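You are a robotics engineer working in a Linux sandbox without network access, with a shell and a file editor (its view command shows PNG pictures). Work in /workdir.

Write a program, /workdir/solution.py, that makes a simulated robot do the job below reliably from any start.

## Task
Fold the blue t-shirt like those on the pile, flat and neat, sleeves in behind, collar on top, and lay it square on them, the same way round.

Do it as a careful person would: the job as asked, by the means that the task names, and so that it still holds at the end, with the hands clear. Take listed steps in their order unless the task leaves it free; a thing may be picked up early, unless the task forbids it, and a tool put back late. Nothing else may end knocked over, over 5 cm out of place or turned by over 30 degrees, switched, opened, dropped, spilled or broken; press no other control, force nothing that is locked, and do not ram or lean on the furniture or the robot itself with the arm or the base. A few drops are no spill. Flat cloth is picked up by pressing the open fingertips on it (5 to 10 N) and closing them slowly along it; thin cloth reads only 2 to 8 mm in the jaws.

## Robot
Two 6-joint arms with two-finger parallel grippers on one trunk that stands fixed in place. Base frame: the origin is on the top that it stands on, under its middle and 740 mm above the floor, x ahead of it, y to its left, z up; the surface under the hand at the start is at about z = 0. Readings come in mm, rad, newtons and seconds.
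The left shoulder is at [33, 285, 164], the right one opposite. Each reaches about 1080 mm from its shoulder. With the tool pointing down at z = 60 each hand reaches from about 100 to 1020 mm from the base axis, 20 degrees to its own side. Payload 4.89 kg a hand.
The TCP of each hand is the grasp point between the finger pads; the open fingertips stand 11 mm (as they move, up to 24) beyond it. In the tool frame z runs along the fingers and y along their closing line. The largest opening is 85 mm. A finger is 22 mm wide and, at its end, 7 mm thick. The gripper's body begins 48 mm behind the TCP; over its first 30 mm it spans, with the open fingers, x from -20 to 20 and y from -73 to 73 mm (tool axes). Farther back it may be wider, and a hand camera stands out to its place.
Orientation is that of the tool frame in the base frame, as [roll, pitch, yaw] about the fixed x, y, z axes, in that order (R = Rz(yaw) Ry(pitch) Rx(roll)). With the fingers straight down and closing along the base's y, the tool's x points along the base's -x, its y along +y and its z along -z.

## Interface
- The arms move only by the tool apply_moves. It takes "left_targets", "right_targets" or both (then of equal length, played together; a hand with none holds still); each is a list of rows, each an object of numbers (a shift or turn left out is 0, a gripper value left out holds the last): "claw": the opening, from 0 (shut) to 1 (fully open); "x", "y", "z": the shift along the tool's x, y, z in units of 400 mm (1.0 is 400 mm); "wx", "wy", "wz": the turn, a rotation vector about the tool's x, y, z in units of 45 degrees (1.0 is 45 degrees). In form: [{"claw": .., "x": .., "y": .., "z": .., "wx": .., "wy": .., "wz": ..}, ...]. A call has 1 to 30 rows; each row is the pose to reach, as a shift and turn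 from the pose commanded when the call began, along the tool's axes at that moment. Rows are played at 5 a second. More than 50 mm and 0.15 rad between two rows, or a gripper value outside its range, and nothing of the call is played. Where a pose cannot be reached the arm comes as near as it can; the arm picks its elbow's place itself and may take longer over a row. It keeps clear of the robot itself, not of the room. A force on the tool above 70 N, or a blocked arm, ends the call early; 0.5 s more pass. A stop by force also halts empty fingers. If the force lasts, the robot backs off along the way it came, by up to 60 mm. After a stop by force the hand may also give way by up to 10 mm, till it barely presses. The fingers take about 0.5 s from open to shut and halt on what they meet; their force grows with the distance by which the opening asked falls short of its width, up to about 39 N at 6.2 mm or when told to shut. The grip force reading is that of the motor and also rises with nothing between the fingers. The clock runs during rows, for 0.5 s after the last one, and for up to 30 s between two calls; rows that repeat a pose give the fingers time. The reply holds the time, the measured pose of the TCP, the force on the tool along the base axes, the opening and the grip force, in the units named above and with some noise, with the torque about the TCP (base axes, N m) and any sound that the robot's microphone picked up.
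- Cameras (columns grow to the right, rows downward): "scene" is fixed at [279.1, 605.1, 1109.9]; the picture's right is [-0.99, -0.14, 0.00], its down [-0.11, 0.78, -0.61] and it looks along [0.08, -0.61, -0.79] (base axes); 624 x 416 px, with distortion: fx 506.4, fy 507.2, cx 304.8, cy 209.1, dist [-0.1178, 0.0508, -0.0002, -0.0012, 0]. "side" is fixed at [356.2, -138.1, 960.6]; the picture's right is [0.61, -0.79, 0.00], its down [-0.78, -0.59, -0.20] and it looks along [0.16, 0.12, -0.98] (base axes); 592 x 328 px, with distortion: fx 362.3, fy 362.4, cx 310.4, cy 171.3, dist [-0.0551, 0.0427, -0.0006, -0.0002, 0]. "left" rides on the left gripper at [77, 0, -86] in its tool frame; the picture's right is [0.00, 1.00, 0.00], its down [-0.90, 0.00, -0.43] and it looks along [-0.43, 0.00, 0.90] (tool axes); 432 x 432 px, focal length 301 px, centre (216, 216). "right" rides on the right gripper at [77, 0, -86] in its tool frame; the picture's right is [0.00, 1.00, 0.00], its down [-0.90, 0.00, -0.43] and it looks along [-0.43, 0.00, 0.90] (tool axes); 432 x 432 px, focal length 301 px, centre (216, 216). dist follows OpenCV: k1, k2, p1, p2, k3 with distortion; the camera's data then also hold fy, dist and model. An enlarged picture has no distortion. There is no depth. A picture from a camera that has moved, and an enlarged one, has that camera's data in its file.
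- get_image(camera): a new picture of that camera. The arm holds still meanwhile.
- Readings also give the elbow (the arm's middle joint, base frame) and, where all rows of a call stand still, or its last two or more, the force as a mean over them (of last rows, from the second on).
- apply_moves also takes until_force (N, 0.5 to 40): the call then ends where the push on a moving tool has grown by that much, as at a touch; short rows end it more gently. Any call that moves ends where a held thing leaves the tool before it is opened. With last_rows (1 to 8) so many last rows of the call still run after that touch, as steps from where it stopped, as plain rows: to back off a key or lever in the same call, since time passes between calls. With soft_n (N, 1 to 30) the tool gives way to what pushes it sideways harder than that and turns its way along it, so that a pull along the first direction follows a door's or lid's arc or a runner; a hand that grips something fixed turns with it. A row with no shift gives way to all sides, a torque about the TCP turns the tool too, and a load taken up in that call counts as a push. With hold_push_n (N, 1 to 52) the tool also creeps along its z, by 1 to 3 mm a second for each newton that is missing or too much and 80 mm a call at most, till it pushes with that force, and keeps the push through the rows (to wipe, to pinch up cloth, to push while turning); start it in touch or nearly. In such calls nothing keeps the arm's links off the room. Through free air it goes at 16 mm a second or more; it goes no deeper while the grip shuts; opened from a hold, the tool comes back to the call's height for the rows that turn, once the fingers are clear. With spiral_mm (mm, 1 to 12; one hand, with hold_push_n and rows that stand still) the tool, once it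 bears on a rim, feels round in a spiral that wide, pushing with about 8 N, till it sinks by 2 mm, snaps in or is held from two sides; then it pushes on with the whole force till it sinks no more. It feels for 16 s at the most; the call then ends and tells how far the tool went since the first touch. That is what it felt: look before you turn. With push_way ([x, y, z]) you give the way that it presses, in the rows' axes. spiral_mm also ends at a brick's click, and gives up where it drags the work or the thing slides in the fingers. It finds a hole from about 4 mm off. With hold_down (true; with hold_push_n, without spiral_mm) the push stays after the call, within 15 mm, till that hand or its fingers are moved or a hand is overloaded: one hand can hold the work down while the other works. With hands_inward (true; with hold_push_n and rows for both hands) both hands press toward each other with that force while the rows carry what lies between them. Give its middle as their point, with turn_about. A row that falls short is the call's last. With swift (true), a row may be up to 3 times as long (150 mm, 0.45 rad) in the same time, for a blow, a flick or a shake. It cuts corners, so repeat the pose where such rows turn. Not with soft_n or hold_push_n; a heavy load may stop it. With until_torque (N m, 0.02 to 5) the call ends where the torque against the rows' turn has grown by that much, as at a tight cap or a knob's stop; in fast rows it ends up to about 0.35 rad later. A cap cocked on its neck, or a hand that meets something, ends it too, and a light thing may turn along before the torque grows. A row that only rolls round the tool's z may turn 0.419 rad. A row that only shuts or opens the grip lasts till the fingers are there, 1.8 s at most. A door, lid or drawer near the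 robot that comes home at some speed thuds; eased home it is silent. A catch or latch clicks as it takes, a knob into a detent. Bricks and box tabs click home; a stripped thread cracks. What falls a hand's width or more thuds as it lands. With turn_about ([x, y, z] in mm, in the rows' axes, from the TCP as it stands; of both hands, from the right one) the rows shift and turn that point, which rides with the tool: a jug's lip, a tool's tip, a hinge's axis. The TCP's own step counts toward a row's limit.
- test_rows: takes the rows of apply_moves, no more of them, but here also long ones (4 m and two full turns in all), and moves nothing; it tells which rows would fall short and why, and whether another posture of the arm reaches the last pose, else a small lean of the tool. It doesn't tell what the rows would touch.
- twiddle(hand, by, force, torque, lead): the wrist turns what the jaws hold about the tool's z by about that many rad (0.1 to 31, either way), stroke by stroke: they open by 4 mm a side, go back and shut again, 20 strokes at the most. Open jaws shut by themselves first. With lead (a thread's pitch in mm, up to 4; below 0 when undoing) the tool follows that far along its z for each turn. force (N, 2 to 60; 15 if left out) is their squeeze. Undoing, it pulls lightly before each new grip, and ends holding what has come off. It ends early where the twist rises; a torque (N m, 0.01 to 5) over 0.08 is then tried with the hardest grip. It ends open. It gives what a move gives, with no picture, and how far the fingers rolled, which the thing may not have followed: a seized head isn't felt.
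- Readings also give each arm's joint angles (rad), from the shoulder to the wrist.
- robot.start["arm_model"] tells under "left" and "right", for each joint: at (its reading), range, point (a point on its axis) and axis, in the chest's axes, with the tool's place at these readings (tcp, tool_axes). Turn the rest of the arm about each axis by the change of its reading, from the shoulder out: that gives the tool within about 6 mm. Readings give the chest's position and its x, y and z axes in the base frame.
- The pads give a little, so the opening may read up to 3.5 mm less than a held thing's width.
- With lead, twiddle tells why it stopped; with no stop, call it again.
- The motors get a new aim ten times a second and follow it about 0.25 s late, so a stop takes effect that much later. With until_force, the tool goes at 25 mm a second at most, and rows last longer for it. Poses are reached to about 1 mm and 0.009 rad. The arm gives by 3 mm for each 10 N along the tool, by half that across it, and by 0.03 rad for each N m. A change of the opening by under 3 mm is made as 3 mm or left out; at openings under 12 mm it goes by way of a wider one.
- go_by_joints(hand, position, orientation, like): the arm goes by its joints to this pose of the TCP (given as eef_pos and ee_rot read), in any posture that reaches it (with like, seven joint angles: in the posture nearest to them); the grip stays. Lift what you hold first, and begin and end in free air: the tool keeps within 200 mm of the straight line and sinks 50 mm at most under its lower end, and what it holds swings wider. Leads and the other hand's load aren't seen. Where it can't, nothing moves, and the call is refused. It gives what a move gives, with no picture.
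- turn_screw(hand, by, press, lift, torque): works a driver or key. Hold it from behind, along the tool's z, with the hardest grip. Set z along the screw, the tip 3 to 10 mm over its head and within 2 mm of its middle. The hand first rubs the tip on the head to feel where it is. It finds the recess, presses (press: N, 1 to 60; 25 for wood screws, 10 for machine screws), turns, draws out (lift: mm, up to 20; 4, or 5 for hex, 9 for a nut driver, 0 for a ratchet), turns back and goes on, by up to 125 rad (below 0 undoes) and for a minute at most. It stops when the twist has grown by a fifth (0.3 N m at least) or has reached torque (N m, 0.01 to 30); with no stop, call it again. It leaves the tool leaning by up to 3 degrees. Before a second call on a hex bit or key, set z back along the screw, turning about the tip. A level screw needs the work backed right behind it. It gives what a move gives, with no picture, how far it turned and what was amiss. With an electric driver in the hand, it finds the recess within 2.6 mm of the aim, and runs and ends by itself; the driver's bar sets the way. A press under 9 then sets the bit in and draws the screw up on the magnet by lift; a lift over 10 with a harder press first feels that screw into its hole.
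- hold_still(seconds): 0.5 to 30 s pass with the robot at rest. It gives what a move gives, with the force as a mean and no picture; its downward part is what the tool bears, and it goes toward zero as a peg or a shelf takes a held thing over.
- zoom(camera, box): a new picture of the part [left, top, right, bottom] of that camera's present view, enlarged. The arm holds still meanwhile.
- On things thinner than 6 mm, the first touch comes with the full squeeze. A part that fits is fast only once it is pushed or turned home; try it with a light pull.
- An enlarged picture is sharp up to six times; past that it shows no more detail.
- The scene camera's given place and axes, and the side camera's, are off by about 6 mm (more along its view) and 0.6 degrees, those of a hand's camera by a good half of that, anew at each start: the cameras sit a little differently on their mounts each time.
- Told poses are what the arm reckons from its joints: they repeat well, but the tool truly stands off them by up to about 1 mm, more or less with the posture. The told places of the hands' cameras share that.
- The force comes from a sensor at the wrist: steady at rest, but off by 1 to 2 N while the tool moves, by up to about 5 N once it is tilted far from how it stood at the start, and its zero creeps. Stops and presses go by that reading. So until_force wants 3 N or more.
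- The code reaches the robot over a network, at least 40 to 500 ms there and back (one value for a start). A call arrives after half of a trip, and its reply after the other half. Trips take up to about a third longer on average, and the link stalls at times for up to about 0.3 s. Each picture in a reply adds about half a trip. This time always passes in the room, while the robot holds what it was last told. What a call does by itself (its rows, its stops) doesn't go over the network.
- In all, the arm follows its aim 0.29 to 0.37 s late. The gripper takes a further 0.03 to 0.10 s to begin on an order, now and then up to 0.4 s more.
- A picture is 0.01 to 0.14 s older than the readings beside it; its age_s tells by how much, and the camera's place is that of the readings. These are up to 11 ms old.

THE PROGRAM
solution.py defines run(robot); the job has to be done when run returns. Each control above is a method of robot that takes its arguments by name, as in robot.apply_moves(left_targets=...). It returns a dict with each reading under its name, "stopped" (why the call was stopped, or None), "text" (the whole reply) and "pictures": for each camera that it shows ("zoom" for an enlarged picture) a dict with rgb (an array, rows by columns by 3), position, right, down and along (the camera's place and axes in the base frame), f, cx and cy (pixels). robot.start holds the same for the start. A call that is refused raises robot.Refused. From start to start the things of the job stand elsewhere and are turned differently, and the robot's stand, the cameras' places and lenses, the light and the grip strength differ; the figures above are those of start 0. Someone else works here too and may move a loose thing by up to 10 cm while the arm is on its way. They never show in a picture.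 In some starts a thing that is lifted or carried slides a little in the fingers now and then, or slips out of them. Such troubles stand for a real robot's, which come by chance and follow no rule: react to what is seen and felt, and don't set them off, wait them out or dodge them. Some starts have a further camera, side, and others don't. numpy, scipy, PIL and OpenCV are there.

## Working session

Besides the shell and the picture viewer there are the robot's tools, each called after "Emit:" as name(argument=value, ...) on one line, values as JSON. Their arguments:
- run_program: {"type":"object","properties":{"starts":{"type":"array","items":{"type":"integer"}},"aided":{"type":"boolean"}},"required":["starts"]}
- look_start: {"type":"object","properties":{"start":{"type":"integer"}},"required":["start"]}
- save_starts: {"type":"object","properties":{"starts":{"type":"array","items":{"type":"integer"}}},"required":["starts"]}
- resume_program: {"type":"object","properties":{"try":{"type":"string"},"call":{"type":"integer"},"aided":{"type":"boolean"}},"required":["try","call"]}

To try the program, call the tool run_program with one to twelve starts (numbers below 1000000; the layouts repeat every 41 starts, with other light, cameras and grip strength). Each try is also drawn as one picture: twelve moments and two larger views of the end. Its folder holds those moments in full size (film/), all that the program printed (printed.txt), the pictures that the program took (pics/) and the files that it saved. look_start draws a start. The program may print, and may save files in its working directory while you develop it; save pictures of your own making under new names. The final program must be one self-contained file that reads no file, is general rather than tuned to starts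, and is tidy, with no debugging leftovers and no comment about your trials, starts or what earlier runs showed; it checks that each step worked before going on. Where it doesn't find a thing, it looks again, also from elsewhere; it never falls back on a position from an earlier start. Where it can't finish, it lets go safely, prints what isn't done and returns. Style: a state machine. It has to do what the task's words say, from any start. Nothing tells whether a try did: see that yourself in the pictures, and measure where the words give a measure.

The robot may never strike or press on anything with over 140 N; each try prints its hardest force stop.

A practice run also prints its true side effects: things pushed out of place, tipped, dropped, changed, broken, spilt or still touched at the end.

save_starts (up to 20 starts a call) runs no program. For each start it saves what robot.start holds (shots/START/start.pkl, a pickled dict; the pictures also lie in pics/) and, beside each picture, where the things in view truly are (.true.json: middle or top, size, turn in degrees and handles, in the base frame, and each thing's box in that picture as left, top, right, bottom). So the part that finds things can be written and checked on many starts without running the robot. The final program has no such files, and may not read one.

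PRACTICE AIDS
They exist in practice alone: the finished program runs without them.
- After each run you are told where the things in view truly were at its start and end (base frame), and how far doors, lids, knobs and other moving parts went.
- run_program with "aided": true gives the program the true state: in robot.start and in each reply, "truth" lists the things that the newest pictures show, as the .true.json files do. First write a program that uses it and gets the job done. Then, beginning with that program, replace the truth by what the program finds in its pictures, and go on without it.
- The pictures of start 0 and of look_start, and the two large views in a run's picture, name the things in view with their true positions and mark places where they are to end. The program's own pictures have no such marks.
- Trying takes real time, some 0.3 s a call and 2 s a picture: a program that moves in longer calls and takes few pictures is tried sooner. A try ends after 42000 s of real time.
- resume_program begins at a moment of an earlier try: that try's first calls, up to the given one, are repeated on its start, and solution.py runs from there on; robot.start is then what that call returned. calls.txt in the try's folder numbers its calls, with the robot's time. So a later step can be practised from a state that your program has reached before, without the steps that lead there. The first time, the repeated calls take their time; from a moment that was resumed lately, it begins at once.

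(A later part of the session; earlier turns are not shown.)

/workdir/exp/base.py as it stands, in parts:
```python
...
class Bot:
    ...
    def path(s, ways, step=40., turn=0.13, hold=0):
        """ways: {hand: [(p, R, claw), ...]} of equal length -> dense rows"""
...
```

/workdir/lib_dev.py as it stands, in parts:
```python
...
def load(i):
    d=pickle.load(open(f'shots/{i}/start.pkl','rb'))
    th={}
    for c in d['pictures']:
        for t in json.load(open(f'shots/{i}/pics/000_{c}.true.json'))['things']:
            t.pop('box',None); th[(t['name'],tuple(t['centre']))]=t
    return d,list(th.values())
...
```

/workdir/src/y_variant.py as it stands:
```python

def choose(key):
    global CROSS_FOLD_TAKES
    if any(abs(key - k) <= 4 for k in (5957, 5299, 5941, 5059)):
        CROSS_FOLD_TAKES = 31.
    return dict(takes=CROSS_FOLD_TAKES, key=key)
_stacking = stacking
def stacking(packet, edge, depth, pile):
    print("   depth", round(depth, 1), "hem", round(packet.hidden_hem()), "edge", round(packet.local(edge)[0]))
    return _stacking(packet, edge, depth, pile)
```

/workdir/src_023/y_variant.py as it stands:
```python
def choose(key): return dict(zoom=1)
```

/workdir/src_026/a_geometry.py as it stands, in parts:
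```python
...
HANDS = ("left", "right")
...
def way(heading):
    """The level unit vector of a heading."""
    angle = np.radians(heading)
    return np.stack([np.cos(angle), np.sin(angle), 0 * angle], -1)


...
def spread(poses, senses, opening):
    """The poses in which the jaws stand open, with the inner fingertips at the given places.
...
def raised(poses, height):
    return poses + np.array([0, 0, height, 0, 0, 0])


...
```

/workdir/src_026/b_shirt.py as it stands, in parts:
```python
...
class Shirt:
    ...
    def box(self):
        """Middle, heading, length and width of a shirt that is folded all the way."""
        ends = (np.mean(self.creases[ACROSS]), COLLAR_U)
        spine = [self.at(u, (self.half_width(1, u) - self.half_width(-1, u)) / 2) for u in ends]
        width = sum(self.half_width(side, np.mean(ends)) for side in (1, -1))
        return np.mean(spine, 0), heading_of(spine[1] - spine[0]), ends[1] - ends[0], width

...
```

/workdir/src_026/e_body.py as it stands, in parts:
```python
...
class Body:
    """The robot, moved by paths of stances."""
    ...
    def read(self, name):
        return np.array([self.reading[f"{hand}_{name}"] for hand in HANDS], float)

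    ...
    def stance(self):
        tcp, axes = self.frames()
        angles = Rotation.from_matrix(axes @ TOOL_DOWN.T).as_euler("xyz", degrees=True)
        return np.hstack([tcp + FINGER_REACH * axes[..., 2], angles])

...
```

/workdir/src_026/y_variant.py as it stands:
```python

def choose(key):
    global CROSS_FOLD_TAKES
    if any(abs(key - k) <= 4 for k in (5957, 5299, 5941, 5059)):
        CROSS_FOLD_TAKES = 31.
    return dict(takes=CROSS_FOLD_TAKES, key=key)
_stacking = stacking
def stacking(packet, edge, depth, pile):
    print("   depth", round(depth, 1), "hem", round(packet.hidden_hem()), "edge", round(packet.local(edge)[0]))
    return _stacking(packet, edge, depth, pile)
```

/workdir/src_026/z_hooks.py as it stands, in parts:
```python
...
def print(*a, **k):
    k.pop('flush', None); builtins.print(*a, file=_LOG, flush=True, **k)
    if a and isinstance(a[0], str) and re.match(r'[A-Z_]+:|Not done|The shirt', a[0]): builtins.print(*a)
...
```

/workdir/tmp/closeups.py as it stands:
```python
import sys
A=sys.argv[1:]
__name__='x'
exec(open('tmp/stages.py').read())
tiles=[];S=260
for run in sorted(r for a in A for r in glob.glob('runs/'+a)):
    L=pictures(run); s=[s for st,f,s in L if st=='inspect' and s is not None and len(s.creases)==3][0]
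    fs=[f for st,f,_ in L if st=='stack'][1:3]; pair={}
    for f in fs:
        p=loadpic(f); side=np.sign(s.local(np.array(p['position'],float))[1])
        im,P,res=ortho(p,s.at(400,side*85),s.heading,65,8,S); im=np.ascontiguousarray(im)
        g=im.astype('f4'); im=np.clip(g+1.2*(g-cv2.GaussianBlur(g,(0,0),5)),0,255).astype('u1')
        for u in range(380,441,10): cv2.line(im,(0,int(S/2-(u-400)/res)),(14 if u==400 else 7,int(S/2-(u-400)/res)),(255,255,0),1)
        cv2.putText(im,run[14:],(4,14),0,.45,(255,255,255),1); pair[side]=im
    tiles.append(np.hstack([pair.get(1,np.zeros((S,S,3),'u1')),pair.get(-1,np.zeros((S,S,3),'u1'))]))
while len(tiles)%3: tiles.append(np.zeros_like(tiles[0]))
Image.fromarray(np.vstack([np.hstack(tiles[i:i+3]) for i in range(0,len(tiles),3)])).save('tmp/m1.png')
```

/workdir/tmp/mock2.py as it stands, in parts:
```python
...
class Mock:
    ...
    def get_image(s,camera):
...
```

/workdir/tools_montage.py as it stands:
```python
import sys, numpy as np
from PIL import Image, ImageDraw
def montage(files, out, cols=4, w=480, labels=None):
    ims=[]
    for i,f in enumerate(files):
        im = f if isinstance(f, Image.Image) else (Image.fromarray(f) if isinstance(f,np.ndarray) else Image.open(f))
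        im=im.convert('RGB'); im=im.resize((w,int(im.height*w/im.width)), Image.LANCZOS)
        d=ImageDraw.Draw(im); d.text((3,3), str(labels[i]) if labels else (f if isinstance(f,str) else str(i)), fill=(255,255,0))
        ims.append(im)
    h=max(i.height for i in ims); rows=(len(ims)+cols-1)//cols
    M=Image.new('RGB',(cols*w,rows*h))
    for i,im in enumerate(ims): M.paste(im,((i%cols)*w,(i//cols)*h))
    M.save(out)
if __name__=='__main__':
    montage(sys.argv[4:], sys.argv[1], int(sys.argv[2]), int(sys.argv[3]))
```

```bash
cd /workdir && export OMP_NUM_THREADS=1 && grep -v TEXT runs/028_start303/dev.log | cut -c1-200; ls runs/028_start303/pics; python3 tools_montage.py tmp/m1.png 2 700 $(ls runs/028_start303/pics/*.png | tail -5 | head -1) $(ls runs/028_start303/pics/*.png | tail -1)
```

```text
== inspect
  [1] t=147.2 w=598 n=6  L[330 479 330   0   0  90] R[ 421 -126  248   25    0   90] err [ 0.2 -0.8 -0.1][-0.8  0.2  0.8] open [85.2 85.2] Fz [0.1 0.6]
  [3] look right w=599
   shirt o [340.1 209.9] h -86.9 {1: (141, 99), -1: (80, 79), 0: (215, 224)} box [ 372.2 -124.7] -89.7 232x187 top 0.0
   misfit [-5.9 -3.5  0.1  2.5  3.2]
      TRUTH {'corners': [[452, -218, 8], [465, -16, 8], [277, -16, 8], [287, -228, 10]], 'top_z': 39, 'neck': [362, -228, 2]}
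== stack
  [4] t=151.4 w=601 n=8  L[330 480 330   0   0  90] R[ 436 -434  268   25    0   90] err [-0.5  0.2 -0.4][-1.4 -0.3  0.3] open [85.2 85.2] Fz [-0.1 -0.2]
  [6] look right w=602
   depth 62.2 hem 397 edge 435
   plan cost 4 margin 10 senses [ 1 -1]
  [7] t=158.7 w=608 n=13  L[390 143 260   0   2   0] R[ 366 -314  249   13   -2   90] err [ 0.  -0.2  0.1][ 0.3 -0.   0.1] open [67.2 67.2] Fz [-1.2  0.3]
  [8] t=162.1 w=610 n=13  L[ 451 -195   65    0    4  -89] R[ 295 -195   63    0   -5   90] err [ 0.8 -0.8  2.1][0.3 0.  0.5] open [67.2 67.2] Fz [-0.1  0.8]
  [10] look left w=610
  [11] look right w=611
   close-up clash 0.0
  [12] t=163.9 w=616 n=3  L[ 451 -195    5    0    5  -90] R[ 295 -194    3    0   -5   90] err [ 0.7 -0.3  0.9][ 0.   0.7 -0.2] open [67.2 67.2] Fz [0.3 0.8]
  [13] t=165.3 w=630 n=3 P L[ 450 -194   -2    0    5  -90] R[ 295 -194   -1    0   -5   90] err [-0.6  0.5 -7. ][ 0.3  0.  -4.6] open [67.2 67.6] Fz [4.5 2.5]
  [14] t=168.7 w=680 n=13 P L[ 451 -165    7    0   14  -90] R[ 295 -164    7    0  -14   90] err [ 0.8 -0.9  0.2][ 0.2  0.5 -1.6] open [8.4 8.8] Fz [7.5 6. ]
  [15] t=169.8 w=698 n=2  L[ 450 -154   66    0   14  -90] R[ 294 -157   67    0  -14   90] err [-0.5  1.  -3.8][-0.9 -0.8 -2.1] open [8.  8.8] Fz [-0.3 -1.3]
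  [16] t=173.9 w=752 n=16  L[ 416 -216  243    0   14  -34] R[ 330 -344  242    0  -14  146] err [ 0.9 -0.6  0.7][ 1.1  0.6 -0.5] open [7.6 8.4] Fz [-0.5 -0.4]
  [17] t=178.1 w=803 n=17  L[ 221 -397  241   -2   21   15] R[ 261 -547  243    1  -19 -165] err [ 0.5 -0.4 -1.1][0.4 0.1 0.1] open [7.6 8.4] Fz [-0.8  0.3]
  [19] t=184.2 w=885 n=10  L[ 373 -355   97    0    3   15] R[ 413 -505   98    0   -3 -165] err [-0.3  0.3 -0.7][-1.   0.3  0.3] open [7.6 8.4] Fz [0.5 0. ]
  [20] t=185.4 w=904 n=2  L[ 390 -351   73   -1    0   15] R[ 431 -501   71    0    0 -165] err [-1.4 -0.5  5.1][-0.2 -0.3  2.8] open [7.6 8.4] Fz [8.4 8.7]
  [21] t=187.4 w=934 n=5  L[ 431 -340   56    0    0   15] R[ 472 -491   56    0    0 -165] err [ 1.1  0.1 -0.3][ 1.5 -0.3 -0. ] open [82.4 82. ] Fz [7.8 8.5]
  [22] t=188.5 w=947 n=2  L[ 430 -339   77    0    0   15] R[ 469 -490   78    0    0 -165] err [-0.2  0.4 -4.5][-1.5  0.8 -3. ] open [81.6 81.2] Fz [-0.9 -0.5]
  [23] t=189.7 w=957 n=2  L[ 431 -340  151    0    0   15] R[ 470 -491  152    0    0 -165] err [ 0.   0.1 -0.2][-0.2 -0.6  0.5] open [81.6 81.2] Fz [-0.5 -0.2]
   pile o [  44.  -516.7] h 14.1 {1: (72, 94), -1: (85, 95), 0: (224, 224)} box [ 372.4 -436. ] 15.0 228x183 top 54.3
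== verify
  [24] t=194.7 w=960 n=20  L[327 479 328   0   0  90] R[ 372 -366  288   25    0 -180] err [-3.  -0.8 -2.5][ 0.3 -0.4  0.2] open [85.2 85.2] Fz [-0.3  0.9]
  [26] look right w=961
      TRUTH {'corners': [[471, -502, 65], [438, -334, 66], [249, -375, 72], [296, -559, 73]], 'top_z': 101, 'neck': [431, -430, 64]}
      TRUTH [375.0, -435.0, 52.0] -76.0
      TRUTH [380.0, -426.0, 31.0] -75.0
      TRUTH [376.0, -431.0, 10.0] -78.0
The shirt lies folded on the pile.
097_left.json
097_left.png
098_right.json
098_right.png
099_scene.json
099_scene.png
102_right.json
102_right.png
105_right.json
105_right.png
110_left.json
110_left.png
111_right.json
111_right.png
129_right.json
129_right.png
```

View /workdir/tmp/m1.png

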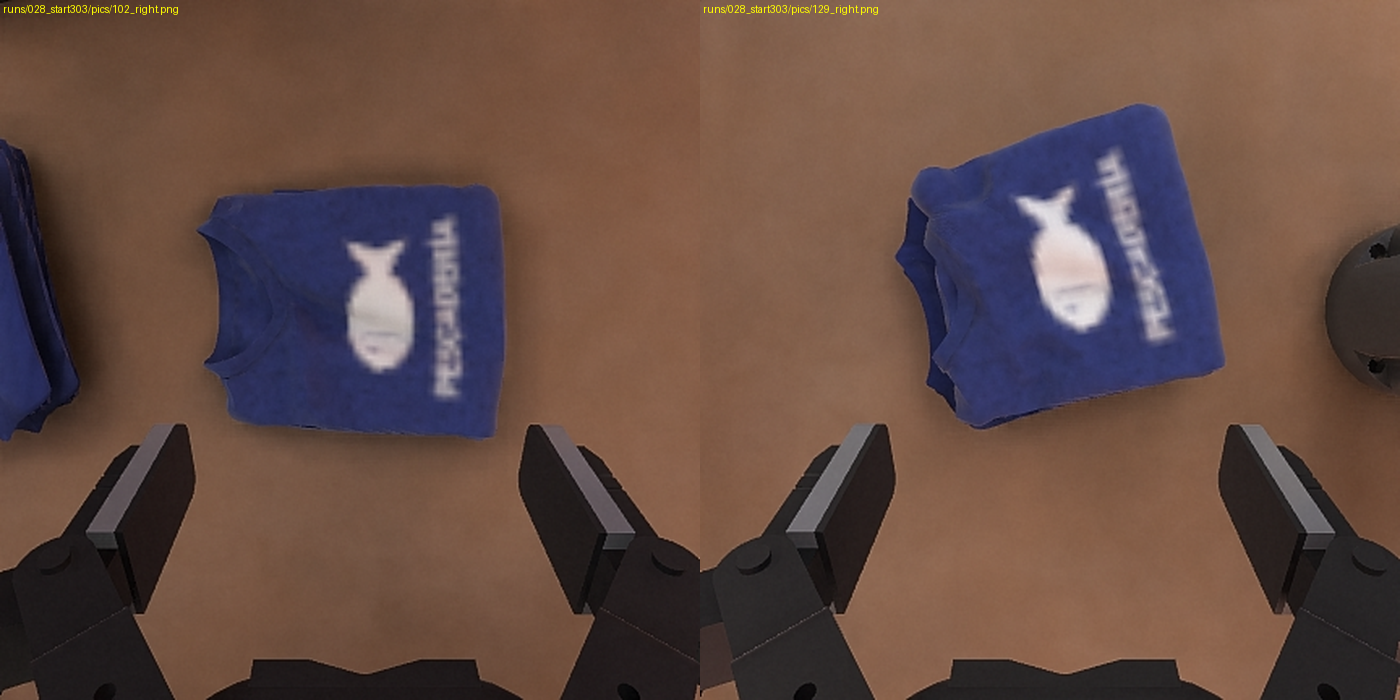

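```bash
cd /workdir && export OMP_NUM_THREADS=1 && python3 tmp/closeups.py '026_*' && cp tmp/m1.png tmp/m2.png && python3 tmp/closeups.py '024_start2??' '023_start20?' '023_start212'; grep -h "shirt o .* box" runs/026_*/dev.log | cut -c1-150
```

```text
   shirt o [349.2 233.4] h -84.4 {1: (116, 97), -1: (102, 89), 0: (231, 231)} box [ 386.7 -106.1] -84.9 221x192 top 0.0
   shirt o [336.9 242.8] h -79.2 {1: (108, 94), -1: (90, 91), 0: (229, 230)} box [404.  -91.1] -80.2 223x188 top 0.0
   shirt o [381.7 231.8] h -91.9 {1: (92, 96), -1: (109, 90), 0: (235, 231)} box [ 371.3 -110.4] -90.3 219x189 top 0.0
   shirt o [396.1 226.3] h -85.0 {1: (111, 92), -1: (79, 89), 0: (226, 230)} box [ 429.9 -112.2] -87.0 224x183 top 0.0
   shirt o [487.8 242.6] h -115.2 {1: (98, 95), -1: (94, 97), 0: (238, 232)} box [340.9 -67.9] -115.6 217x192 top 0.0
   shirt o [588.1 176.7] h -135.2 {1: (110, 95), -1: (91, 93), 0: (222, 232)} box [349.6 -64.8] -136.3 225x191 top 0.0
   shirt o [370.9 222.4] h -87.9 {1: (100, 96), -1: (114, 86), 0: (235, 228)} box [ 386.1 -119.2] -86.3 220x188 top 0.0
   shirt o [326.4 248.4] h -82.9 {1: (102, 90), -1: (95, 95), 0: (232, 228)} box [367.5 -90.1] -83.7 222x187 top 0.0
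   shirt o [380.8 197. ] h -67.5 {1: (123, 86), -1: (70, 100), 0: (223, 236)} box [ 510.5 -118. ] -72.0 223x188 top 0.0
   shirt o [387.4 232.8] h -87.5 {1: (125, 97), -1: (76, 87), 0: (223, 231)} box [ 411.4 -106. ] -90.1 225x188 top 0.0
   shirt o [349.3 227.7] h -86.4 {1: (112, 93), -1: (86, 94), 0: (227, 230)} box [ 372.9 -111.6] -88.2 224x190 top 0.0
   shirt o [374.6 211.2] h -86.6 {1: (106, 100), -1: (94, 88), 0: (229, 229)} box [ 400.5 -128.4] -86.6 223x190 top 0.0
```

View /workdir/tmp/m2.png

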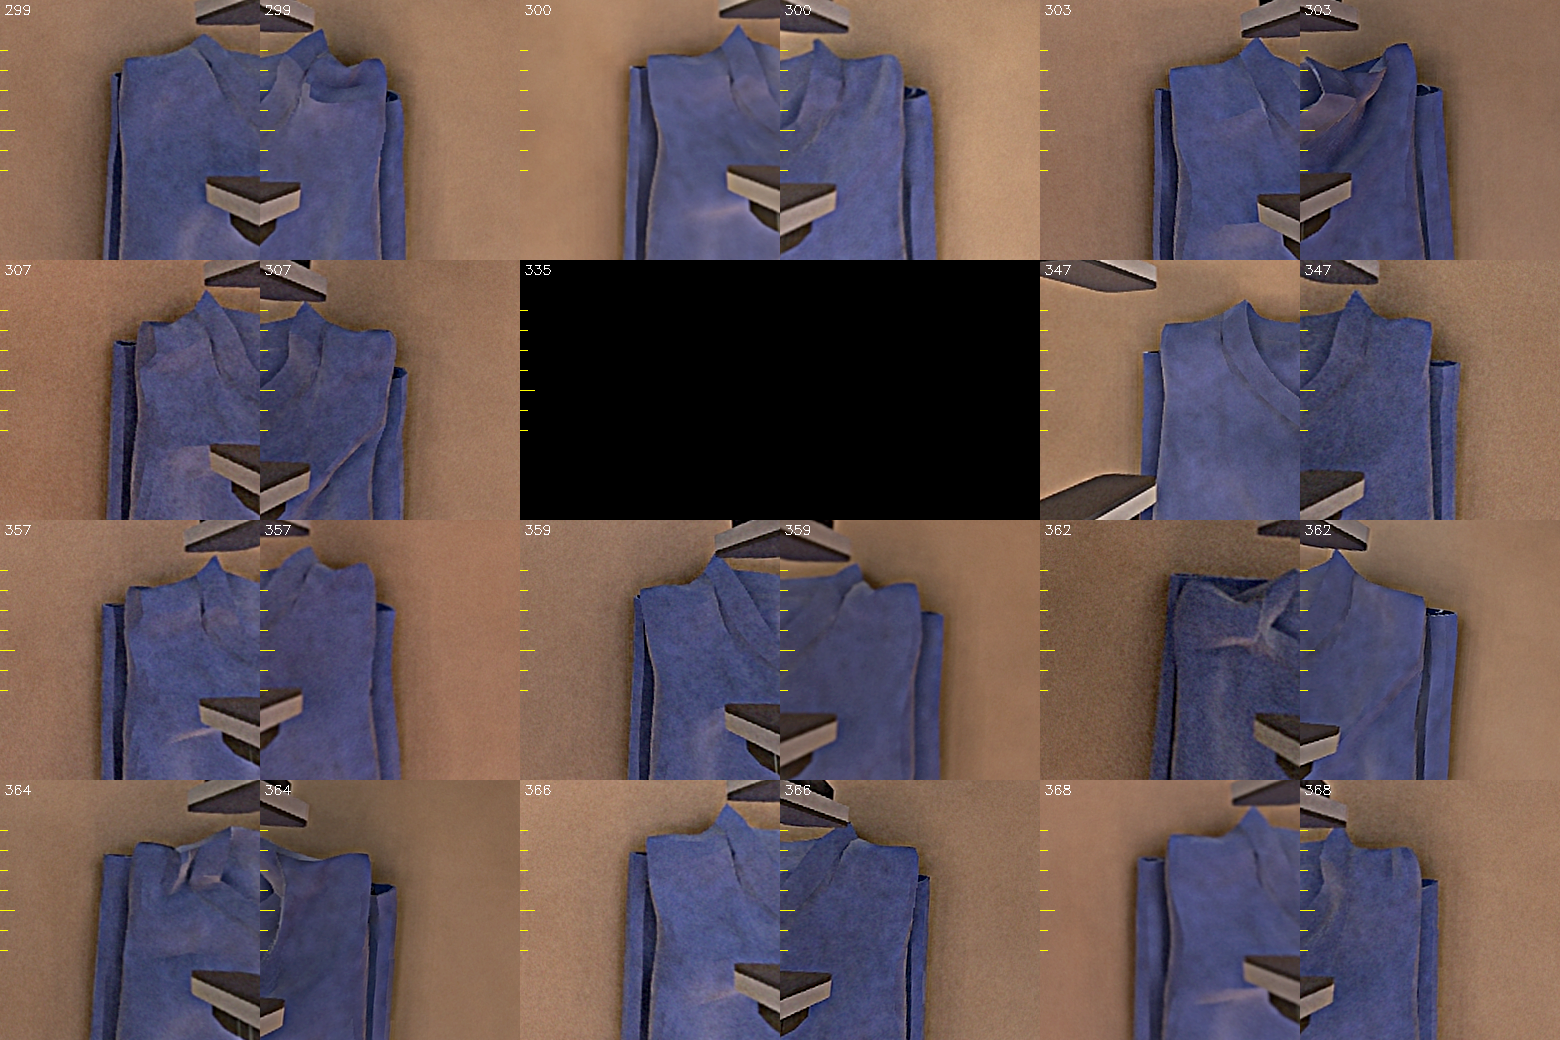

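View /workdir/tmp/m1.png

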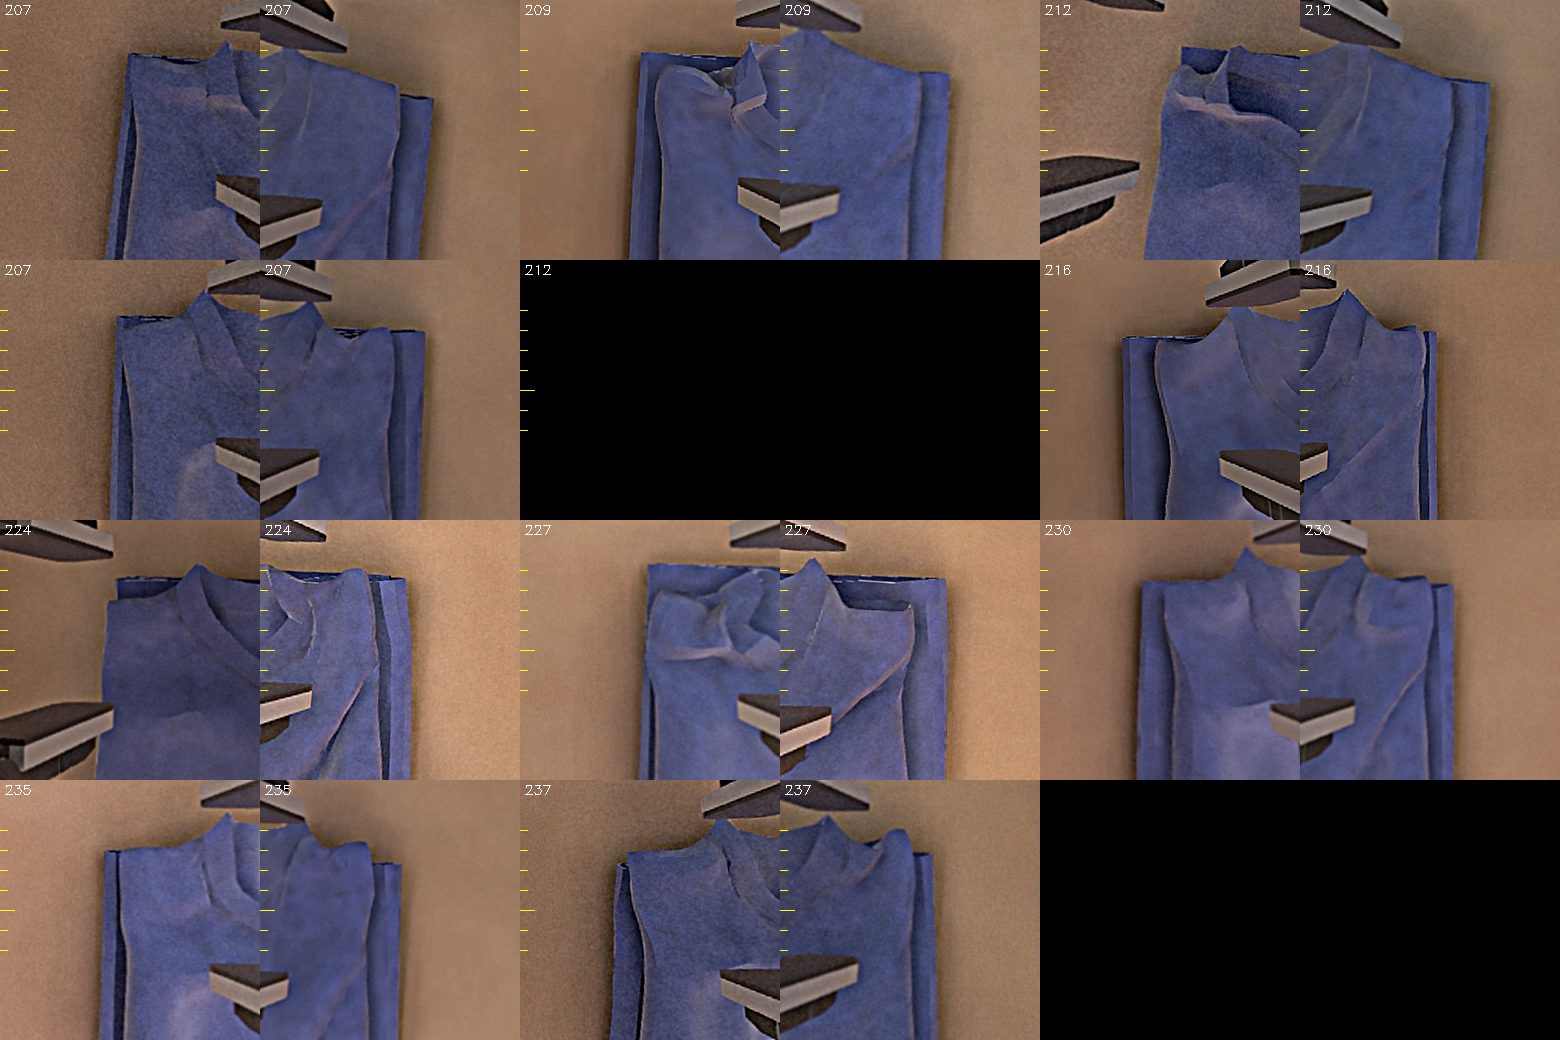

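```bash
cd /workdir && export OMP_NUM_THREADS=1 && cat > tmp/ends.py <<'EOF'
import sys,glob,re,numpy as np
for run in sorted(r for a in sys.argv[1:] for r in glob.glob('runs/'+a)):
    try: t=open(run+'/dev.log').read()
    except: continue
    if '== verify' not in t: continue
    T=[l.split('TRUTH ')[1] for l in t.split('== verify')[-1].splitlines() if 'TRUTH' in l]
    if len(T)<2: continue
    s=eval(T[0]); c=np.array(eval(T[1].rsplit(' ',1)[0])); h=np.radians(float(T[1].rsplit(' ',1)[1])+90)
    R=np.array([[np.cos(h),np.sin(h)],[-np.sin(h),np.cos(h)]])
    P=(np.array(s['corners'])[:,:2]-c[:2])@R.T; P=P[np.lexsort((P[:,1],P[:,0]>0))]
    n=(np.array(s['neck'])[:2]-c[:2])@R.T
    d=re.findall(r'depth (\S+)',t)
    print(run[5:].ljust(14),'neck',n.round().astype(int),'top',s['top_z'],'corners',P.round().astype(int).tolist(),'len',round(n[0]-P[:2,0].mean()),d)
EOF
python3 tmp/ends.py '023_*' '024_*' '026_*' '028_*'; python3 - <<'EOF'
import json
print(json.dumps(json.load(open('/workdir/shots/303/pics/000_scene.true.json')))[:1500])
EOF
```

```text
023_start207   neck [91 11] top 99 corners [[-109, -94], [-111, 97], [92, -79], [85, 97]] len 201 []
023_start209   neck [94 12] top 107 corners [[-104, -95], [-115, 97], [85, -88], [82, 101]] len 204 []
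023_start212   neck [92 12] top 95 corners [[-95, -103], [-114, 87], [88, -89], [76, 103]] len 196 []
023_start224   neck [ 96 -11] top 96 corners [[-102, -101], [-108, 86], [105, -93], [82, 93]] len 200 []
023_start227   neck [92  6] top 94 corners [[-107, -98], [-112, 93], [92, -74], [85, 95]] len 202 []
023_start228   neck [86  6] top 96 corners [[-107, -93], [-110, 98], [95, -81], [86, 89]] len 195 []
023_start229   neck [89 -7] top 107 corners [[-102, -97], [-106, 92], [92, -95], [82, 92]] len 193 []
023_start230   neck [101   6] top 97 corners [[-103, -113], [-111, 85], [85, -97], [86, 104]] len 208 []
023_start232   neck [82  3] top 95 corners [[-108, -98], [-115, 92], [93, -81], [85, 92]] len 194 []
023_start233   neck [93 -3] top 96 corners [[-112, -93], [-115, 97], [89, -91], [78, 96]] len 206 []
023_start237   neck [88 -4] top 95 corners [[-113, -93], [-113, 98], [88, -85], [83, 102]] len 201 []
023_start240   neck [89 10] top 98 corners [[-108, -92], [-106, 99], [95, -76], [88, 98]] len 196 []
024_start0     neck [91 -9] top 95 corners [[-114, -100], [-106, 97], [90, -93], [87, 90]] len 201 []
024_start207   neck [83  2] top 99 corners [[-100, -103], [-114, 86], [85, -89], [80, 97]] len 189 []
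024_start212   neck [95  9] top 96 corners [[-100, -86], [-105, 104], [95, -77], [80, 101]] len 198 []
024_start216   neck [ 91 -13] top 95 corners [[-107, -95], [-110, 93], [87, -91], [79, 95]] len 199 []
024_start224   neck [87 -2] top 102 corners [[-97, -102], [-114, 85], [97, -79], [79, 94]] len 192 []
024_start227   neck [87 11] top 97 corners [[-115, -92], [-113, 99], [84, -92], [80, 96]] len 201 []
024_start23    neck [15 70] top 155 corners [[-109, -60], [-97, 54], [12, -74], [2, 107]] len 118 []
024_start230   neck [97  6] top 101 corners [[-93, -103], [-109, 86], [105, -74], [88, 92]] len 198 []
024_start235   neck [89 -1] top 94 corners [[-115, -88], [-109, 102], [86, -81], [87, 86]] len 200 []
024_start237   neck [91 -3] top 94 corners [[-117, -94], [-112, 105], [89, -83], [83, 93]] len 205 []
024_start35    neck [81 20] top 103 corners [[-101, -106], [-114, 86], [76, -94], [72, 104]] len 188 []
026_start299   neck [92 -4] top 95 corners [[-112, -98], [-114, 90], [95, -88], [89, 91]] len 204 ['41.0']
026_start300   neck [93 -1] top 98 corners [[-112, -91], [-108, 99], [93, -81], [93, 83]] len 203 ['41.0']
026_start303   neck [102  -1] top 95 corners [[-106, -91], [-107, 99], [96, -84], [96, 85]] len 209 ['41.0']
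026_start307   neck [93 -2] top 99 corners [[-111, -73], [-101, 105], [93, -85], [93, 86]] len 199 ['44.1']
026_start335   neck [92 10] top 98 corners [[-89, -102], [-110, 89], [100, -79], [86, 95]] len 192 ['41.0']
026_start347   neck [98 -1] top 96 corners [[-102, -92], [-107, 97], [98, -75], [92, 84]] len 203 ['55.4']
026_start357   neck [94 -2] top 96 corners [[-110, -95], [-111, 94], [97, -78], [89, 85]] len 204 ['42.6']
026_start359   neck [93  0] top 95 corners [[-109, -92], [-109, 97], [93, -87], [90, 85]] len 202 ['41.0']
026_start362   neck [89  9] top 94 corners [[-103, -104], [-120, 84], [95, -82], [80, 92]] len 201 ['48.9']
026_start364   neck [98  3] top 94 corners [[-109, -98], [-112, 92], [95, -79], [91, 81]] len 209 ['46.7']
026_start366   neck [91  1] top 92 corners [[-108, -99], [-112, 91], [96, -84], [91, 88]] len 201 ['43.3']
026_start368   neck [95 -7] top 96 corners [[-113, -96], [-111, 93], [97, -90], [90, 85]] len 206 ['41.0']
028_start303   neck [56 -9] top 101 corners [[-107, -101], [-108, 89], [77, -88], [86, 83]] len 163 ['62.2']
{"time_s": 0.0, "things": [{"name": "blue t-shirt", "centre": [369.0, 39.0, 2.0], "corners": [[628.0, 140.0, 3.0], [124.0, 167.0, 3.0], [191.0, -183.0, 2.0], [523.0, -201.0, 2.0]], "top_z": 8.0, "own_corners": [[523.0, -201.0, 2.0], [191.0, -183.0, 2.0], [124.0, 167.0, 3.0], [628.0, 140.0, 3.0]], "lies_open": 1.0, "neck": [380.0, 242.0, 2.0], "box": [198, 141, 439, 390]}, {"name": "folded blue t-shirt", "centre": [371.0, -436.0, 52.0], "size": [189.0, 229.0, 21.0], "yaw": -76.0, "tilt": 0, "foot_top_z": [42.0, 62.0], "box": [-9, 360, 158, 429]}, {"name": "folded blue t-shirt", "centre": [377.0, -426.0, 31.0], "size": [189.0, 229.0, 21.0], "yaw": -75.0, "tilt": 0, "foot_top_z": [18.0, 43.0], "box": [61, 365, 164, 430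]}, {"name": "folded blue t-shirt", "centre": [373.0, -432.0, 10.0], "size": [189.0, 229.0, 21.0], "yaw": -78.0, "tilt": 0, "foot_top_z": [-2.0, 22.0]}]}
```

```bash
cd /workdir && for r in 018 019 020 021 022; do f=$(ls -d runs/${r}_* | head -1); echo "== $f"; grep -n -i "VARIANT" $f/solution.py | cut -c1-260; done; sed -n '/^def stacking/,/^# ---/p' $(ls -d runs/021_* | head -1)/solution.py; for r in runs/02[01]_* runs/019_*; do echo $r $(grep -h VARIANT $r/printed.txt $r/dev.log 2>/dev/null); done
```

```text
== runs/018_start1
== runs/019_start0
746:    if VARIANT["release"] == 0:
1090:VARIANT = {}
1094:    VARIANT.update(choose(key)); print("VARIANT", VARIANT)
== runs/020_start0
746:    if VARIANT["release"] == 0:
1090:VARIANT = {}
1094:    VARIANT.update(choose(key)); print("VARIANT", VARIANT)
== runs/021_start100
1223:VARIANT = {}
1227:    VARIANT.update(choose(key)); print("VARIANT", VARIANT)
== runs/022_start206
1232:VARIANT = {}
1236:    VARIANT.update(choose(key)); print("VARIANT", VARIANT)
def stacking(packet, edge, pile):
    """Takes the folded shirt by its collar end, hangs it over the pile and lays it down, folded end first."""
    pinch_opening, drop, release_opening = 46., 6., 60.
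    middle, heading, size, width = packet.box()
    pile_middle, pile_heading, _, _ = pile.box()
    ahead, goal_ahead = way(heading), way(pile_heading)
    inner = (edge - middle) @ ahead - GRIP_FROM_END
    hang = inner + size / 2
    grips = middle + inner * ahead + np.outer([1, -1], way(heading + 90)) * (width / 2 - GRIP_FROM_CREASE)

    start = grips.mean(0)
    quarter = np.linspace(0, math.pi / 2, 8)[:, None]
    lift = start - 60 * ahead * (1 - np.cos(quarter)) + (3 + hang * np.sin(quarter)) * UP
    foot = pile_middle - size / 2 * goal_ahead
    high = (pile.top + hang + 35) * UP
    turn = wrap(pile_heading - heading)
    stops = np.array([lift[-1], lift[-1] * (1, 1, 0) + high, pile_middle + high, foot - 10 * goal_ahead + high])
    count = int(max(length(stops[2] - stops[1]) / 40, abs(turn) / 7, 2)) + 1
    ticks = np.concatenate([[1 / 3, 2 / 3], np.linspace(1, 2, count + 1), [2 + 1 / 3, 2 + 2 / 3, 3]])
    quarter = np.linspace(0, math.pi / 2, 12)[:, None]
    lay = (foot + hang * goal_ahead * (0.25 * (1 - np.cos(quarter)) + 0.75 * np.sin(quarter))
           + (pile.top + 14 + (hang - 19) * (0.75 * np.cos(quarter) + 0.25 * (1 - np.sin(quarter)))) * UP)

    centres = np.vstack([lift, sample(stops, ticks), lay])
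    turns = turn * np.concatenate([np.zeros(len(lift)), np.clip(ticks - 1, 0, 1), np.ones(len(lay))])
    pitches = np.full(len(centres), jaw_lean(0, drop))
    pitches[-len(lay):] = np.linspace(pitches[0], 0, len(lay))
    points = centres[:, None] + turned(grips - start, turns[:, None])
    held = poses_at(points, (heading + turns)[:, None], pitches[:, None])
    let_go = spread(held[-1], [1, 1], release_opening)
    tracks = with_approach(held, pinch_opening, drop, let_go, raised(let_go, 25.))

    give = np.tile([0., 0., 0., 9., 14., 4.], (len(tracks), 2, 1))
    give[:3, :, 4] = 0
    give[-6:-2, :, 4] = 4
    sway = np.zeros((len(tracks), 4))
    sway[2 + len(lift):-3 - len(lay)] = 50, 50, 8, 15
    sway[-4 - len(lay):-5] = 5, 5, 0, 1
    return Handling(tracks, give, pinch_opening, drop, release_opening, 3, len(held) - len(lay), sway, hang)


# ---------------------------------------------------------------- the job
runs/020_start0
runs/020_start1
runs/020_start3
runs/021_start100 VARIANT {}
runs/021_start101 VARIANT {}
runs/021_start104 VARIANT {}
runs/021_start106 VARIANT {}
runs/021_start107 VARIANT {}
runs/021_start109 VARIANT {}
runs/021_start114 VARIANT {}
runs/021_start119 VARIANT {}
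runs/021_start84 VARIANT {}
runs/021_start87 VARIANT {}
runs/021_start89 VARIANT {}
runs/021_start91 VARIANT {}
runs/019_start0 VARIANT {'release': 1}
runs/019_start19 VARIANT {'release': 1}
runs/019_start2 VARIANT {'release': 0}
runs/019_start24 VARIANT {'release': 1}
runs/019_start27 VARIANT {'release': 1}
runs/019_start32 VARIANT {'release': 0}
runs/019_start37 VARIANT {'release': 0}
runs/019_start4 VARIANT {'release': 1}
runs/019_start5 VARIANT {'release': 1}
runs/019_start6 VARIANT {'release': 0}
runs/019_start7 VARIANT {'release': 0}
runs/019_start9 VARIANT {'release': 0}
```

```bash
cd /workdir && sed -n 735,765p runs/019_start0/solution.py; python3 - <<'EOF'
import re
s=open('/workdir/tmp/ends.py').read()
s=s.replace("try: t=open(run+'/dev.log').read()\n    except: continue","import os; t=open(run+('/dev.log' if os.path.exists(run+'/dev.log') else '/printed.txt')).read()")
open('/workdir/tmp/ends.py','w').write(s)
EOF
python3 tmp/ends.py '019_*' '020_*' '021_*' '022_*'
```

```text
def fold_over(grips, ends, heading, sweep):
    """Takes the cloth at the grips and lays it over to the ends; heading points to the edge that is taken.

    As the jaws open they come upright, and the outer fingers sweep the curled edge out flat.
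    """
    opening = 34.
    span = length(ends - grips)[:, None]
    angles = np.linspace(0, math.pi, int(span.max() / 25) + 8)[:, None, None]
    points = grips + 3 * UP + (ends - grips - 3 * UP) * (1 - np.cos(angles)) / 2 + 0.375 * span * np.sin(angles) * UP
    held = poses_at(points, heading, -FOLD_LEAN * angles[..., 0] / math.pi)
    let_go = spread(poses_at(ends + 4 * UP + 6 * way(heading), heading, -SWEEP_LEAN), [-1, -1], opening)
    if VARIANT["release"] == 0:
        let_go = spread(held[-1], [1, 1], 36.)
    drawn_off = let_go - np.append(sweep * way(heading), [0, 0, 0])
    tracks = with_approach(held, opening, let_go, drawn_off)
    give = np.tile([0., 0., 0., 9., 6., 4.], (len(tracks), 2, 1))
    give[:2, :, 4] = 0
    give[-3:-1, :, 4] = 2
    give[-1, :, :3] = 15
    return Handling(tracks, give, opening, 0., opening, 5)


def side_fold(shirt, side, half_width):
    grips = np.array([shirt.at(u, side * v) for u, v, _ in SIDE_GRIPS])
    ends = np.array([shirt.at(u, side * (2 * half_width - v + short)) for u, v, short in SIDE_GRIPS])
    return fold_over(grips, ends + np.outer([14. + 6 * len(shirt.creases), 12.], UP), shirt.heading + 90 * side, 60.)


def cross_fold(shirt, top_length):
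    grip_u = 403.
    end_u = 2 * (COLLAR_U - top_length) - grip_u - CROSS_FOLD_TAKES
019_start0     neck [91 -6] top 95 corners [[-114, -87], [-103, 102], [75, -96], [85, 95]] len 200 []
019_start2     neck [ 31 -64] top 132 corners [[-80, -93], [-110, 68], [92, -85], [88, 103]] len 126 []
019_start24    neck [92  4] top 97 corners [[-113, -90], [-109, 98], [90, -70], [97, 86]] len 203 []
019_start32    neck [96 16] top 121 corners [[-102, -58], [-122, 85], [95, -67], [82, 98]] len 207 []
019_start37    neck [-23 168] top 116 corners [[-13, -75], [-108, 181], [86, -74], [13, 218]] len 37 []
019_start4     neck [100  -4] top 97 corners [[-106, -100], [-109, 91], [97, -86], [98, 80]] len 208 []
019_start6     neck [104  19] top 96 corners [[-104, -87], [-108, 100], [108, -66], [93, 100]] len 210 []
019_start9     neck [99  7] top 109 corners [[-49, -68], [-118, 143], [-53, 243], [105, -47]] len 182 []
022_start206   neck [89  2] top 99 corners [[-103, -102], [-111, 88], [89, -87], [82, 91]] len 196 []
022_start211   neck [ 87 -10] top 94 corners [[-109, -99], [-113, 92], [80, -97], [81, 97]] len 198 []
022_start212   neck [102  10] top 96 corners [[-101, -102], [-107, 90], [87, -102], [89, 103]] len 206 []
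022_start215   neck [87 10] top 96 corners [[-104, -101], [-113, 88], [87, -92], [82, 96]] len 196 []
022_start216   neck [94 -7] top 94 corners [[-110, -97], [-108, 93], [85, -94], [78, 98]] len 203 []
022_start220   neck [83  7] top 94 corners [[-108, -99], [-119, 91], [93, -78], [87, 96]] len 197 []
022_start228   neck [94  2] top 99 corners [[-107, -95], [-117, 95], [94, -83], [77, 95]] len 206 []
022_start233   neck [100 -11] top 101 corners [[-104, -75], [-83, 114], [86, -92], [113, 94]] len 193 []
022_start238   neck [93  1] top 94 corners [[-109, -99], [-105, 92], [91, -90], [87, 87]] len 200 []
022_start244   neck [89 -7] top 94 corners [[-110, -97], [-111, 93], [89, -92], [79, 95]] len 200 []
```

```bash
cd /workdir && export OMP_NUM_THREADS=1 && cat > tmp/y_exp.py <<'EOF'

_stacking2 = stacking
def stacking(packet, edge, depth, pile):
    return _stacking2(packet, edge - (depth - 2 - 41) * way(packet.box()[1]), 41., pile)
EOF
cat > tmp/y_snap.py <<'EOF'

_play3 = Body.play
def play3(self, path, openings, **k):
    _play3(self, path, openings, **k)
    if hasattr(self, "pile_middle") and self.stance()[:, 2].max() < 300:
        for h in HANDS: self.robot.get_image(camera=h)
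Body.play = play3
EOF
./build.sh dev src/y_variant.py tmp/y_resume.py tmp/y_exp.py tmp/y_snap.py
```

```text
1367 solution.py
```

Emit:
resume_program(try="025_start303", call=76, aided=true)

```text
start 303: the program ran to its end; ended at 197 s after 43 calls; force stops 0; side effects: none; picture: runs/029_start303/film.png
truly, at the start (base frame, mm): blue t-shirt middle [369.0, 39.0, 2.0], its own corners (two of the hem, then the upper outer ends) [[523.0, -201.0, 2.0], [191.0, -183.0, 2.0], [124.0, 167.0, 3.0], [628.0, 140.0, 3.0]], the middle of its top edge [380.0, 242.0, 2.0], 100% lying open; folded blue t-shirt middle [371.0, -436.0, 52.0], turned -76.0 degrees; folded blue t-shirt middle [377.0, -426.0, 31.0], turned -75.0 degrees; folded blue t-shirt middle [373.0, -432.0, 10.0], turned -78.0 degrees
truly, at the end (base frame, mm): blue t-shirt middle [360.0, -443.0, 77.0], its own corners (two of the hem, then the upper outer ends) [[424.0, -397.0, 76.0], [428.0, -451.0, 77.0], [376.0, -507.0, 72.0], [387.0, -458.0, 83.0]], the middle of its top edge [443.0, -432.0, 64.0], 25% lying open; folded blue t-shirt middle [375.0, -435.0, 52.0], turned -76.0 degrees; folded blue t-shirt middle [380.0, -427.0, 31.0], turned -75.0 degrees; folded blue t-shirt middle [376.0, -432.0, 10.0], turned -77.0 degrees
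The shirt lies folded on the pile.
```

```bash
cd /workdir && r=$(ls runs | tail -1) && python3 tmp/ends.py $r && python3 tools_montage.py tmp/m1.png 5 320 $(ls runs/$r/pics/*.png | tail -15)
```

```text
029_start303   neck [ 67 -14] top 102 corners [[-116, -97], [-108, 94], [77, -81], [77, 84]] len 178 ['41.0']
```

View /workdir/tmp/m1.png

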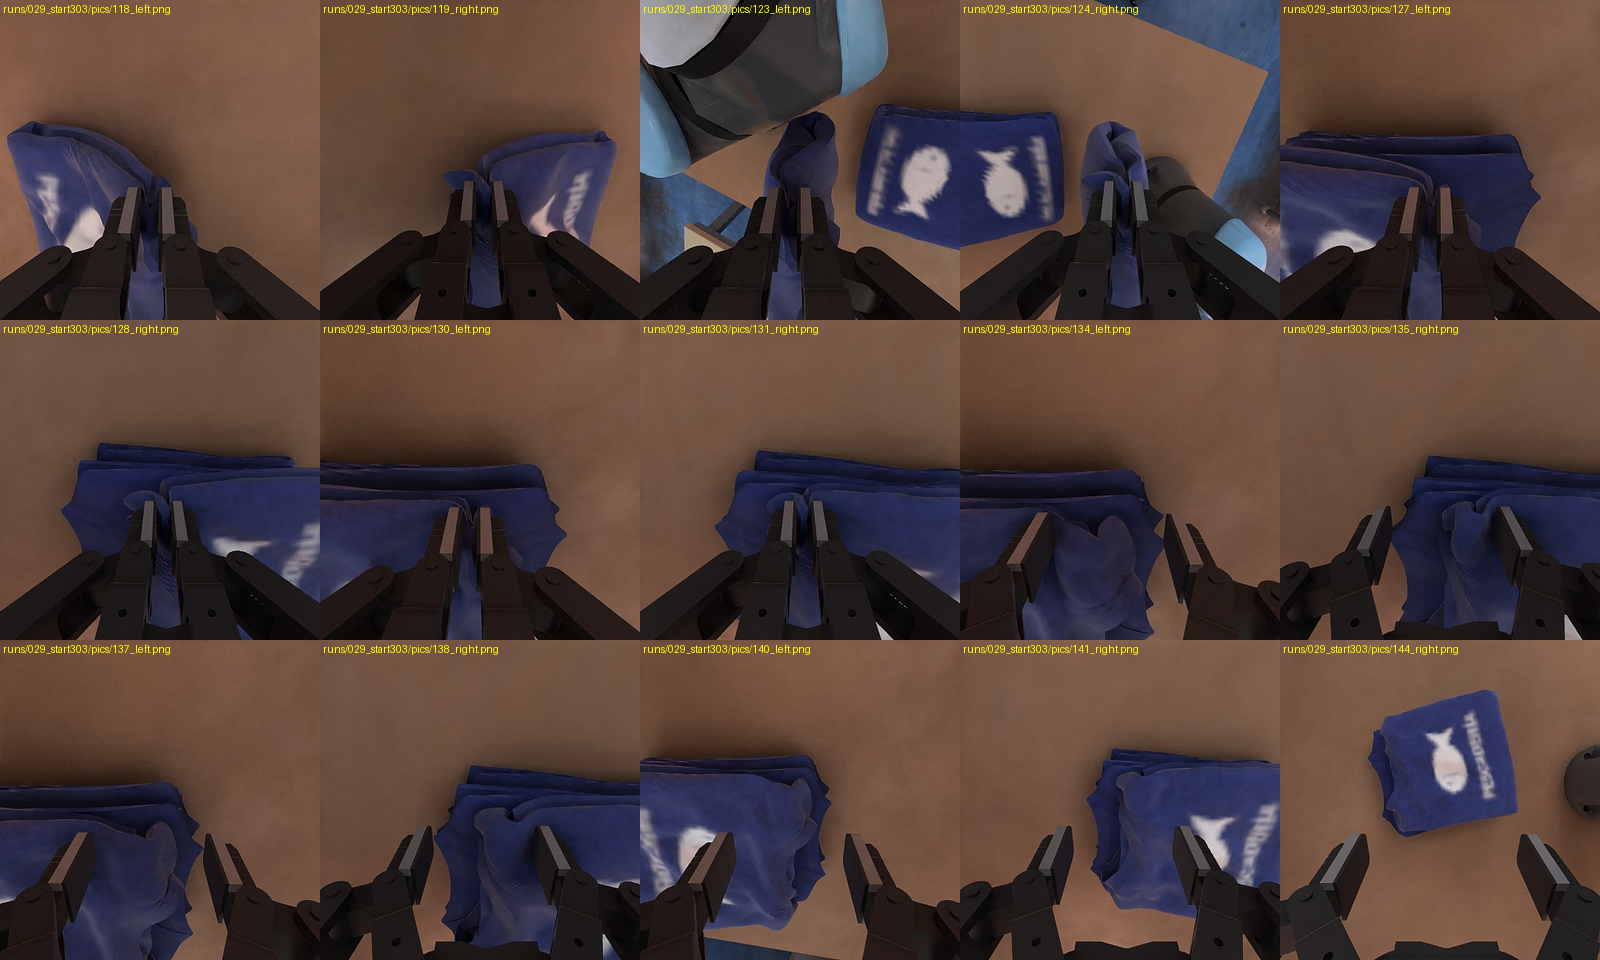

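```bash
cd /workdir && export OMP_NUM_THREADS=1 && cat > tmp/y_exp.py <<'EOF'

_stacking2 = stacking
def stacking(packet, edge, depth, pile):
    h = _stacking2(packet, edge, X.get("depth", depth), pile)
    n = 6; ramp = np.linspace(0, 1, n)[:, None]
    h.tracks[-3 - n:-3, :, 4] += X["pitch"] * ramp
    h.tracks[-3 - n:-3, :, 2] = np.maximum(h.tracks[-3 - n:-3, :, 2], h.tracks[-4, :, 2] + X["up"])
    let_go = h.tracks[-4].copy(); let_go[:, 4] = X.get("pitch2", X["pitch"]); let_go[:, :3] += X.get("ahead", 0.) * way(let_go[:, 5])
    h.release_opening = X.get("open", h.release_opening); h.release_rows = X.get("rows", 3)
    let_go = spread(let_go, [1, 1], h.release_opening)
    h.tracks[-3:] = [let_go, raised(let_go, 25.), raised(let_go, 95.)]
    return h
EOF
echo 'X = dict(pitch=-30., up=10.)' > tmp/y_x.py; ./build.sh dev src/y_variant.py tmp/y_resume.py tmp/y_exp.py tmp/y_snap.py tmp/y_x.py
```

```text
1376 solution.py
```

Emit:
resume_program(try="025_start303", call=76, aided=true)

```text
start 303: the program ran to its end; ended at 199 s after 43 calls; force stops 0; side effects: none; picture: runs/030_start303/film.png
truly, at the start (base frame, mm): blue t-shirt middle [369.0, 39.0, 2.0], its own corners (two of the hem, then the upper outer ends) [[523.0, -201.0, 2.0], [191.0, -183.0, 2.0], [124.0, 167.0, 3.0], [628.0, 140.0, 3.0]], the middle of its top edge [380.0, 242.0, 2.0], 100% lying open; folded blue t-shirt middle [371.0, -436.0, 52.0], turned -76.0 degrees; folded blue t-shirt middle [377.0, -426.0, 31.0], turned -75.0 degrees; folded blue t-shirt middle [373.0, -432.0, 10.0], turned -78.0 degrees
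truly, at the end (base frame, mm): blue t-shirt middle [370.0, -440.0, 76.0], its own corners (two of the hem, then the upper outer ends) [[433.0, -390.0, 78.0], [439.0, -442.0, 78.0], [388.0, -501.0, 73.0], [398.0, -454.0, 81.0]], the middle of its top edge [458.0, -423.0, 64.0], 26% lying open; folded blue t-shirt middle [371.0, -436.0, 52.0], turned -76.0 degrees; folded blue t-shirt middle [377.0, -426.0, 31.0], turned -75.0 degrees; folded blue t-shirt middle [373.0, -432.0, 10.0], turned -78.0 degrees
The shirt lies folded on the pile.
```

```bash
cd /workdir && echo 'X = dict(pitch=0., up=24.)' > tmp/y_x.py; ./build.sh dev src/y_variant.py tmp/y_resume.py tmp/y_exp.py tmp/y_snap.py tmp/y_x.py
```

```text
1376 solution.py
```

Emit:
resume_program(try="025_start303", call=76, aided=true)

```text
start 303: the program ran to its end; ended at 197 s after 43 calls; force stops 0; side effects: none; picture: runs/031_start303/film.png
truly, at the start (base frame, mm): blue t-shirt middle [369.0, 39.0, 2.0], its own corners (two of the hem, then the upper outer ends) [[523.0, -201.0, 2.0], [191.0, -183.0, 2.0], [124.0, 167.0, 3.0], [628.0, 140.0, 3.0]], the middle of its top edge [380.0, 242.0, 2.0], 100% lying open; folded blue t-shirt middle [371.0, -436.0, 52.0], turned -76.0 degrees; folded blue t-shirt middle [377.0, -426.0, 31.0], turned -75.0 degrees; folded blue t-shirt middle [373.0, -432.0, 10.0], turned -78.0 degrees
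truly, at the end (base frame, mm): blue t-shirt middle [370.0, -440.0, 77.0], its own corners (two of the hem, then the upper outer ends) [[434.0, -388.0, 77.0], [445.0, -443.0, 77.0], [387.0, -500.0, 72.0], [400.0, -453.0, 83.0]], the middle of its top edge [468.0, -420.0, 64.0], 27% lying open; folded blue t-shirt middle [371.0, -436.0, 52.0], turned -76.0 degrees; folded blue t-shirt middle [377.0, -426.0, 31.0], turned -75.0 degrees; folded blue t-shirt middle [373.0, -432.0, 10.0], turned -78.0 degrees
The shirt lies folded on the pile.
```

```bash
cd /workdir && python3 tmp/ends.py '03*' && python3 tools_montage.py tmp/m1.png 5 320 $(for r in $(ls runs | tail -2); do ls runs/$r/pics/*.png | tail -9 | sed -n '1,4p;9p'; done)
```

```text
030_start303   neck [88 -8] top 100 corners [[-96, -99], [-95, 92], [104, -83], [98, 83]] len 183 ['62.1']
031_start303   neck [98 -8] top 101 corners [[-99, -98], [-95, 93], [99, -90], [99, 84]] len 195 ['62.2']
```

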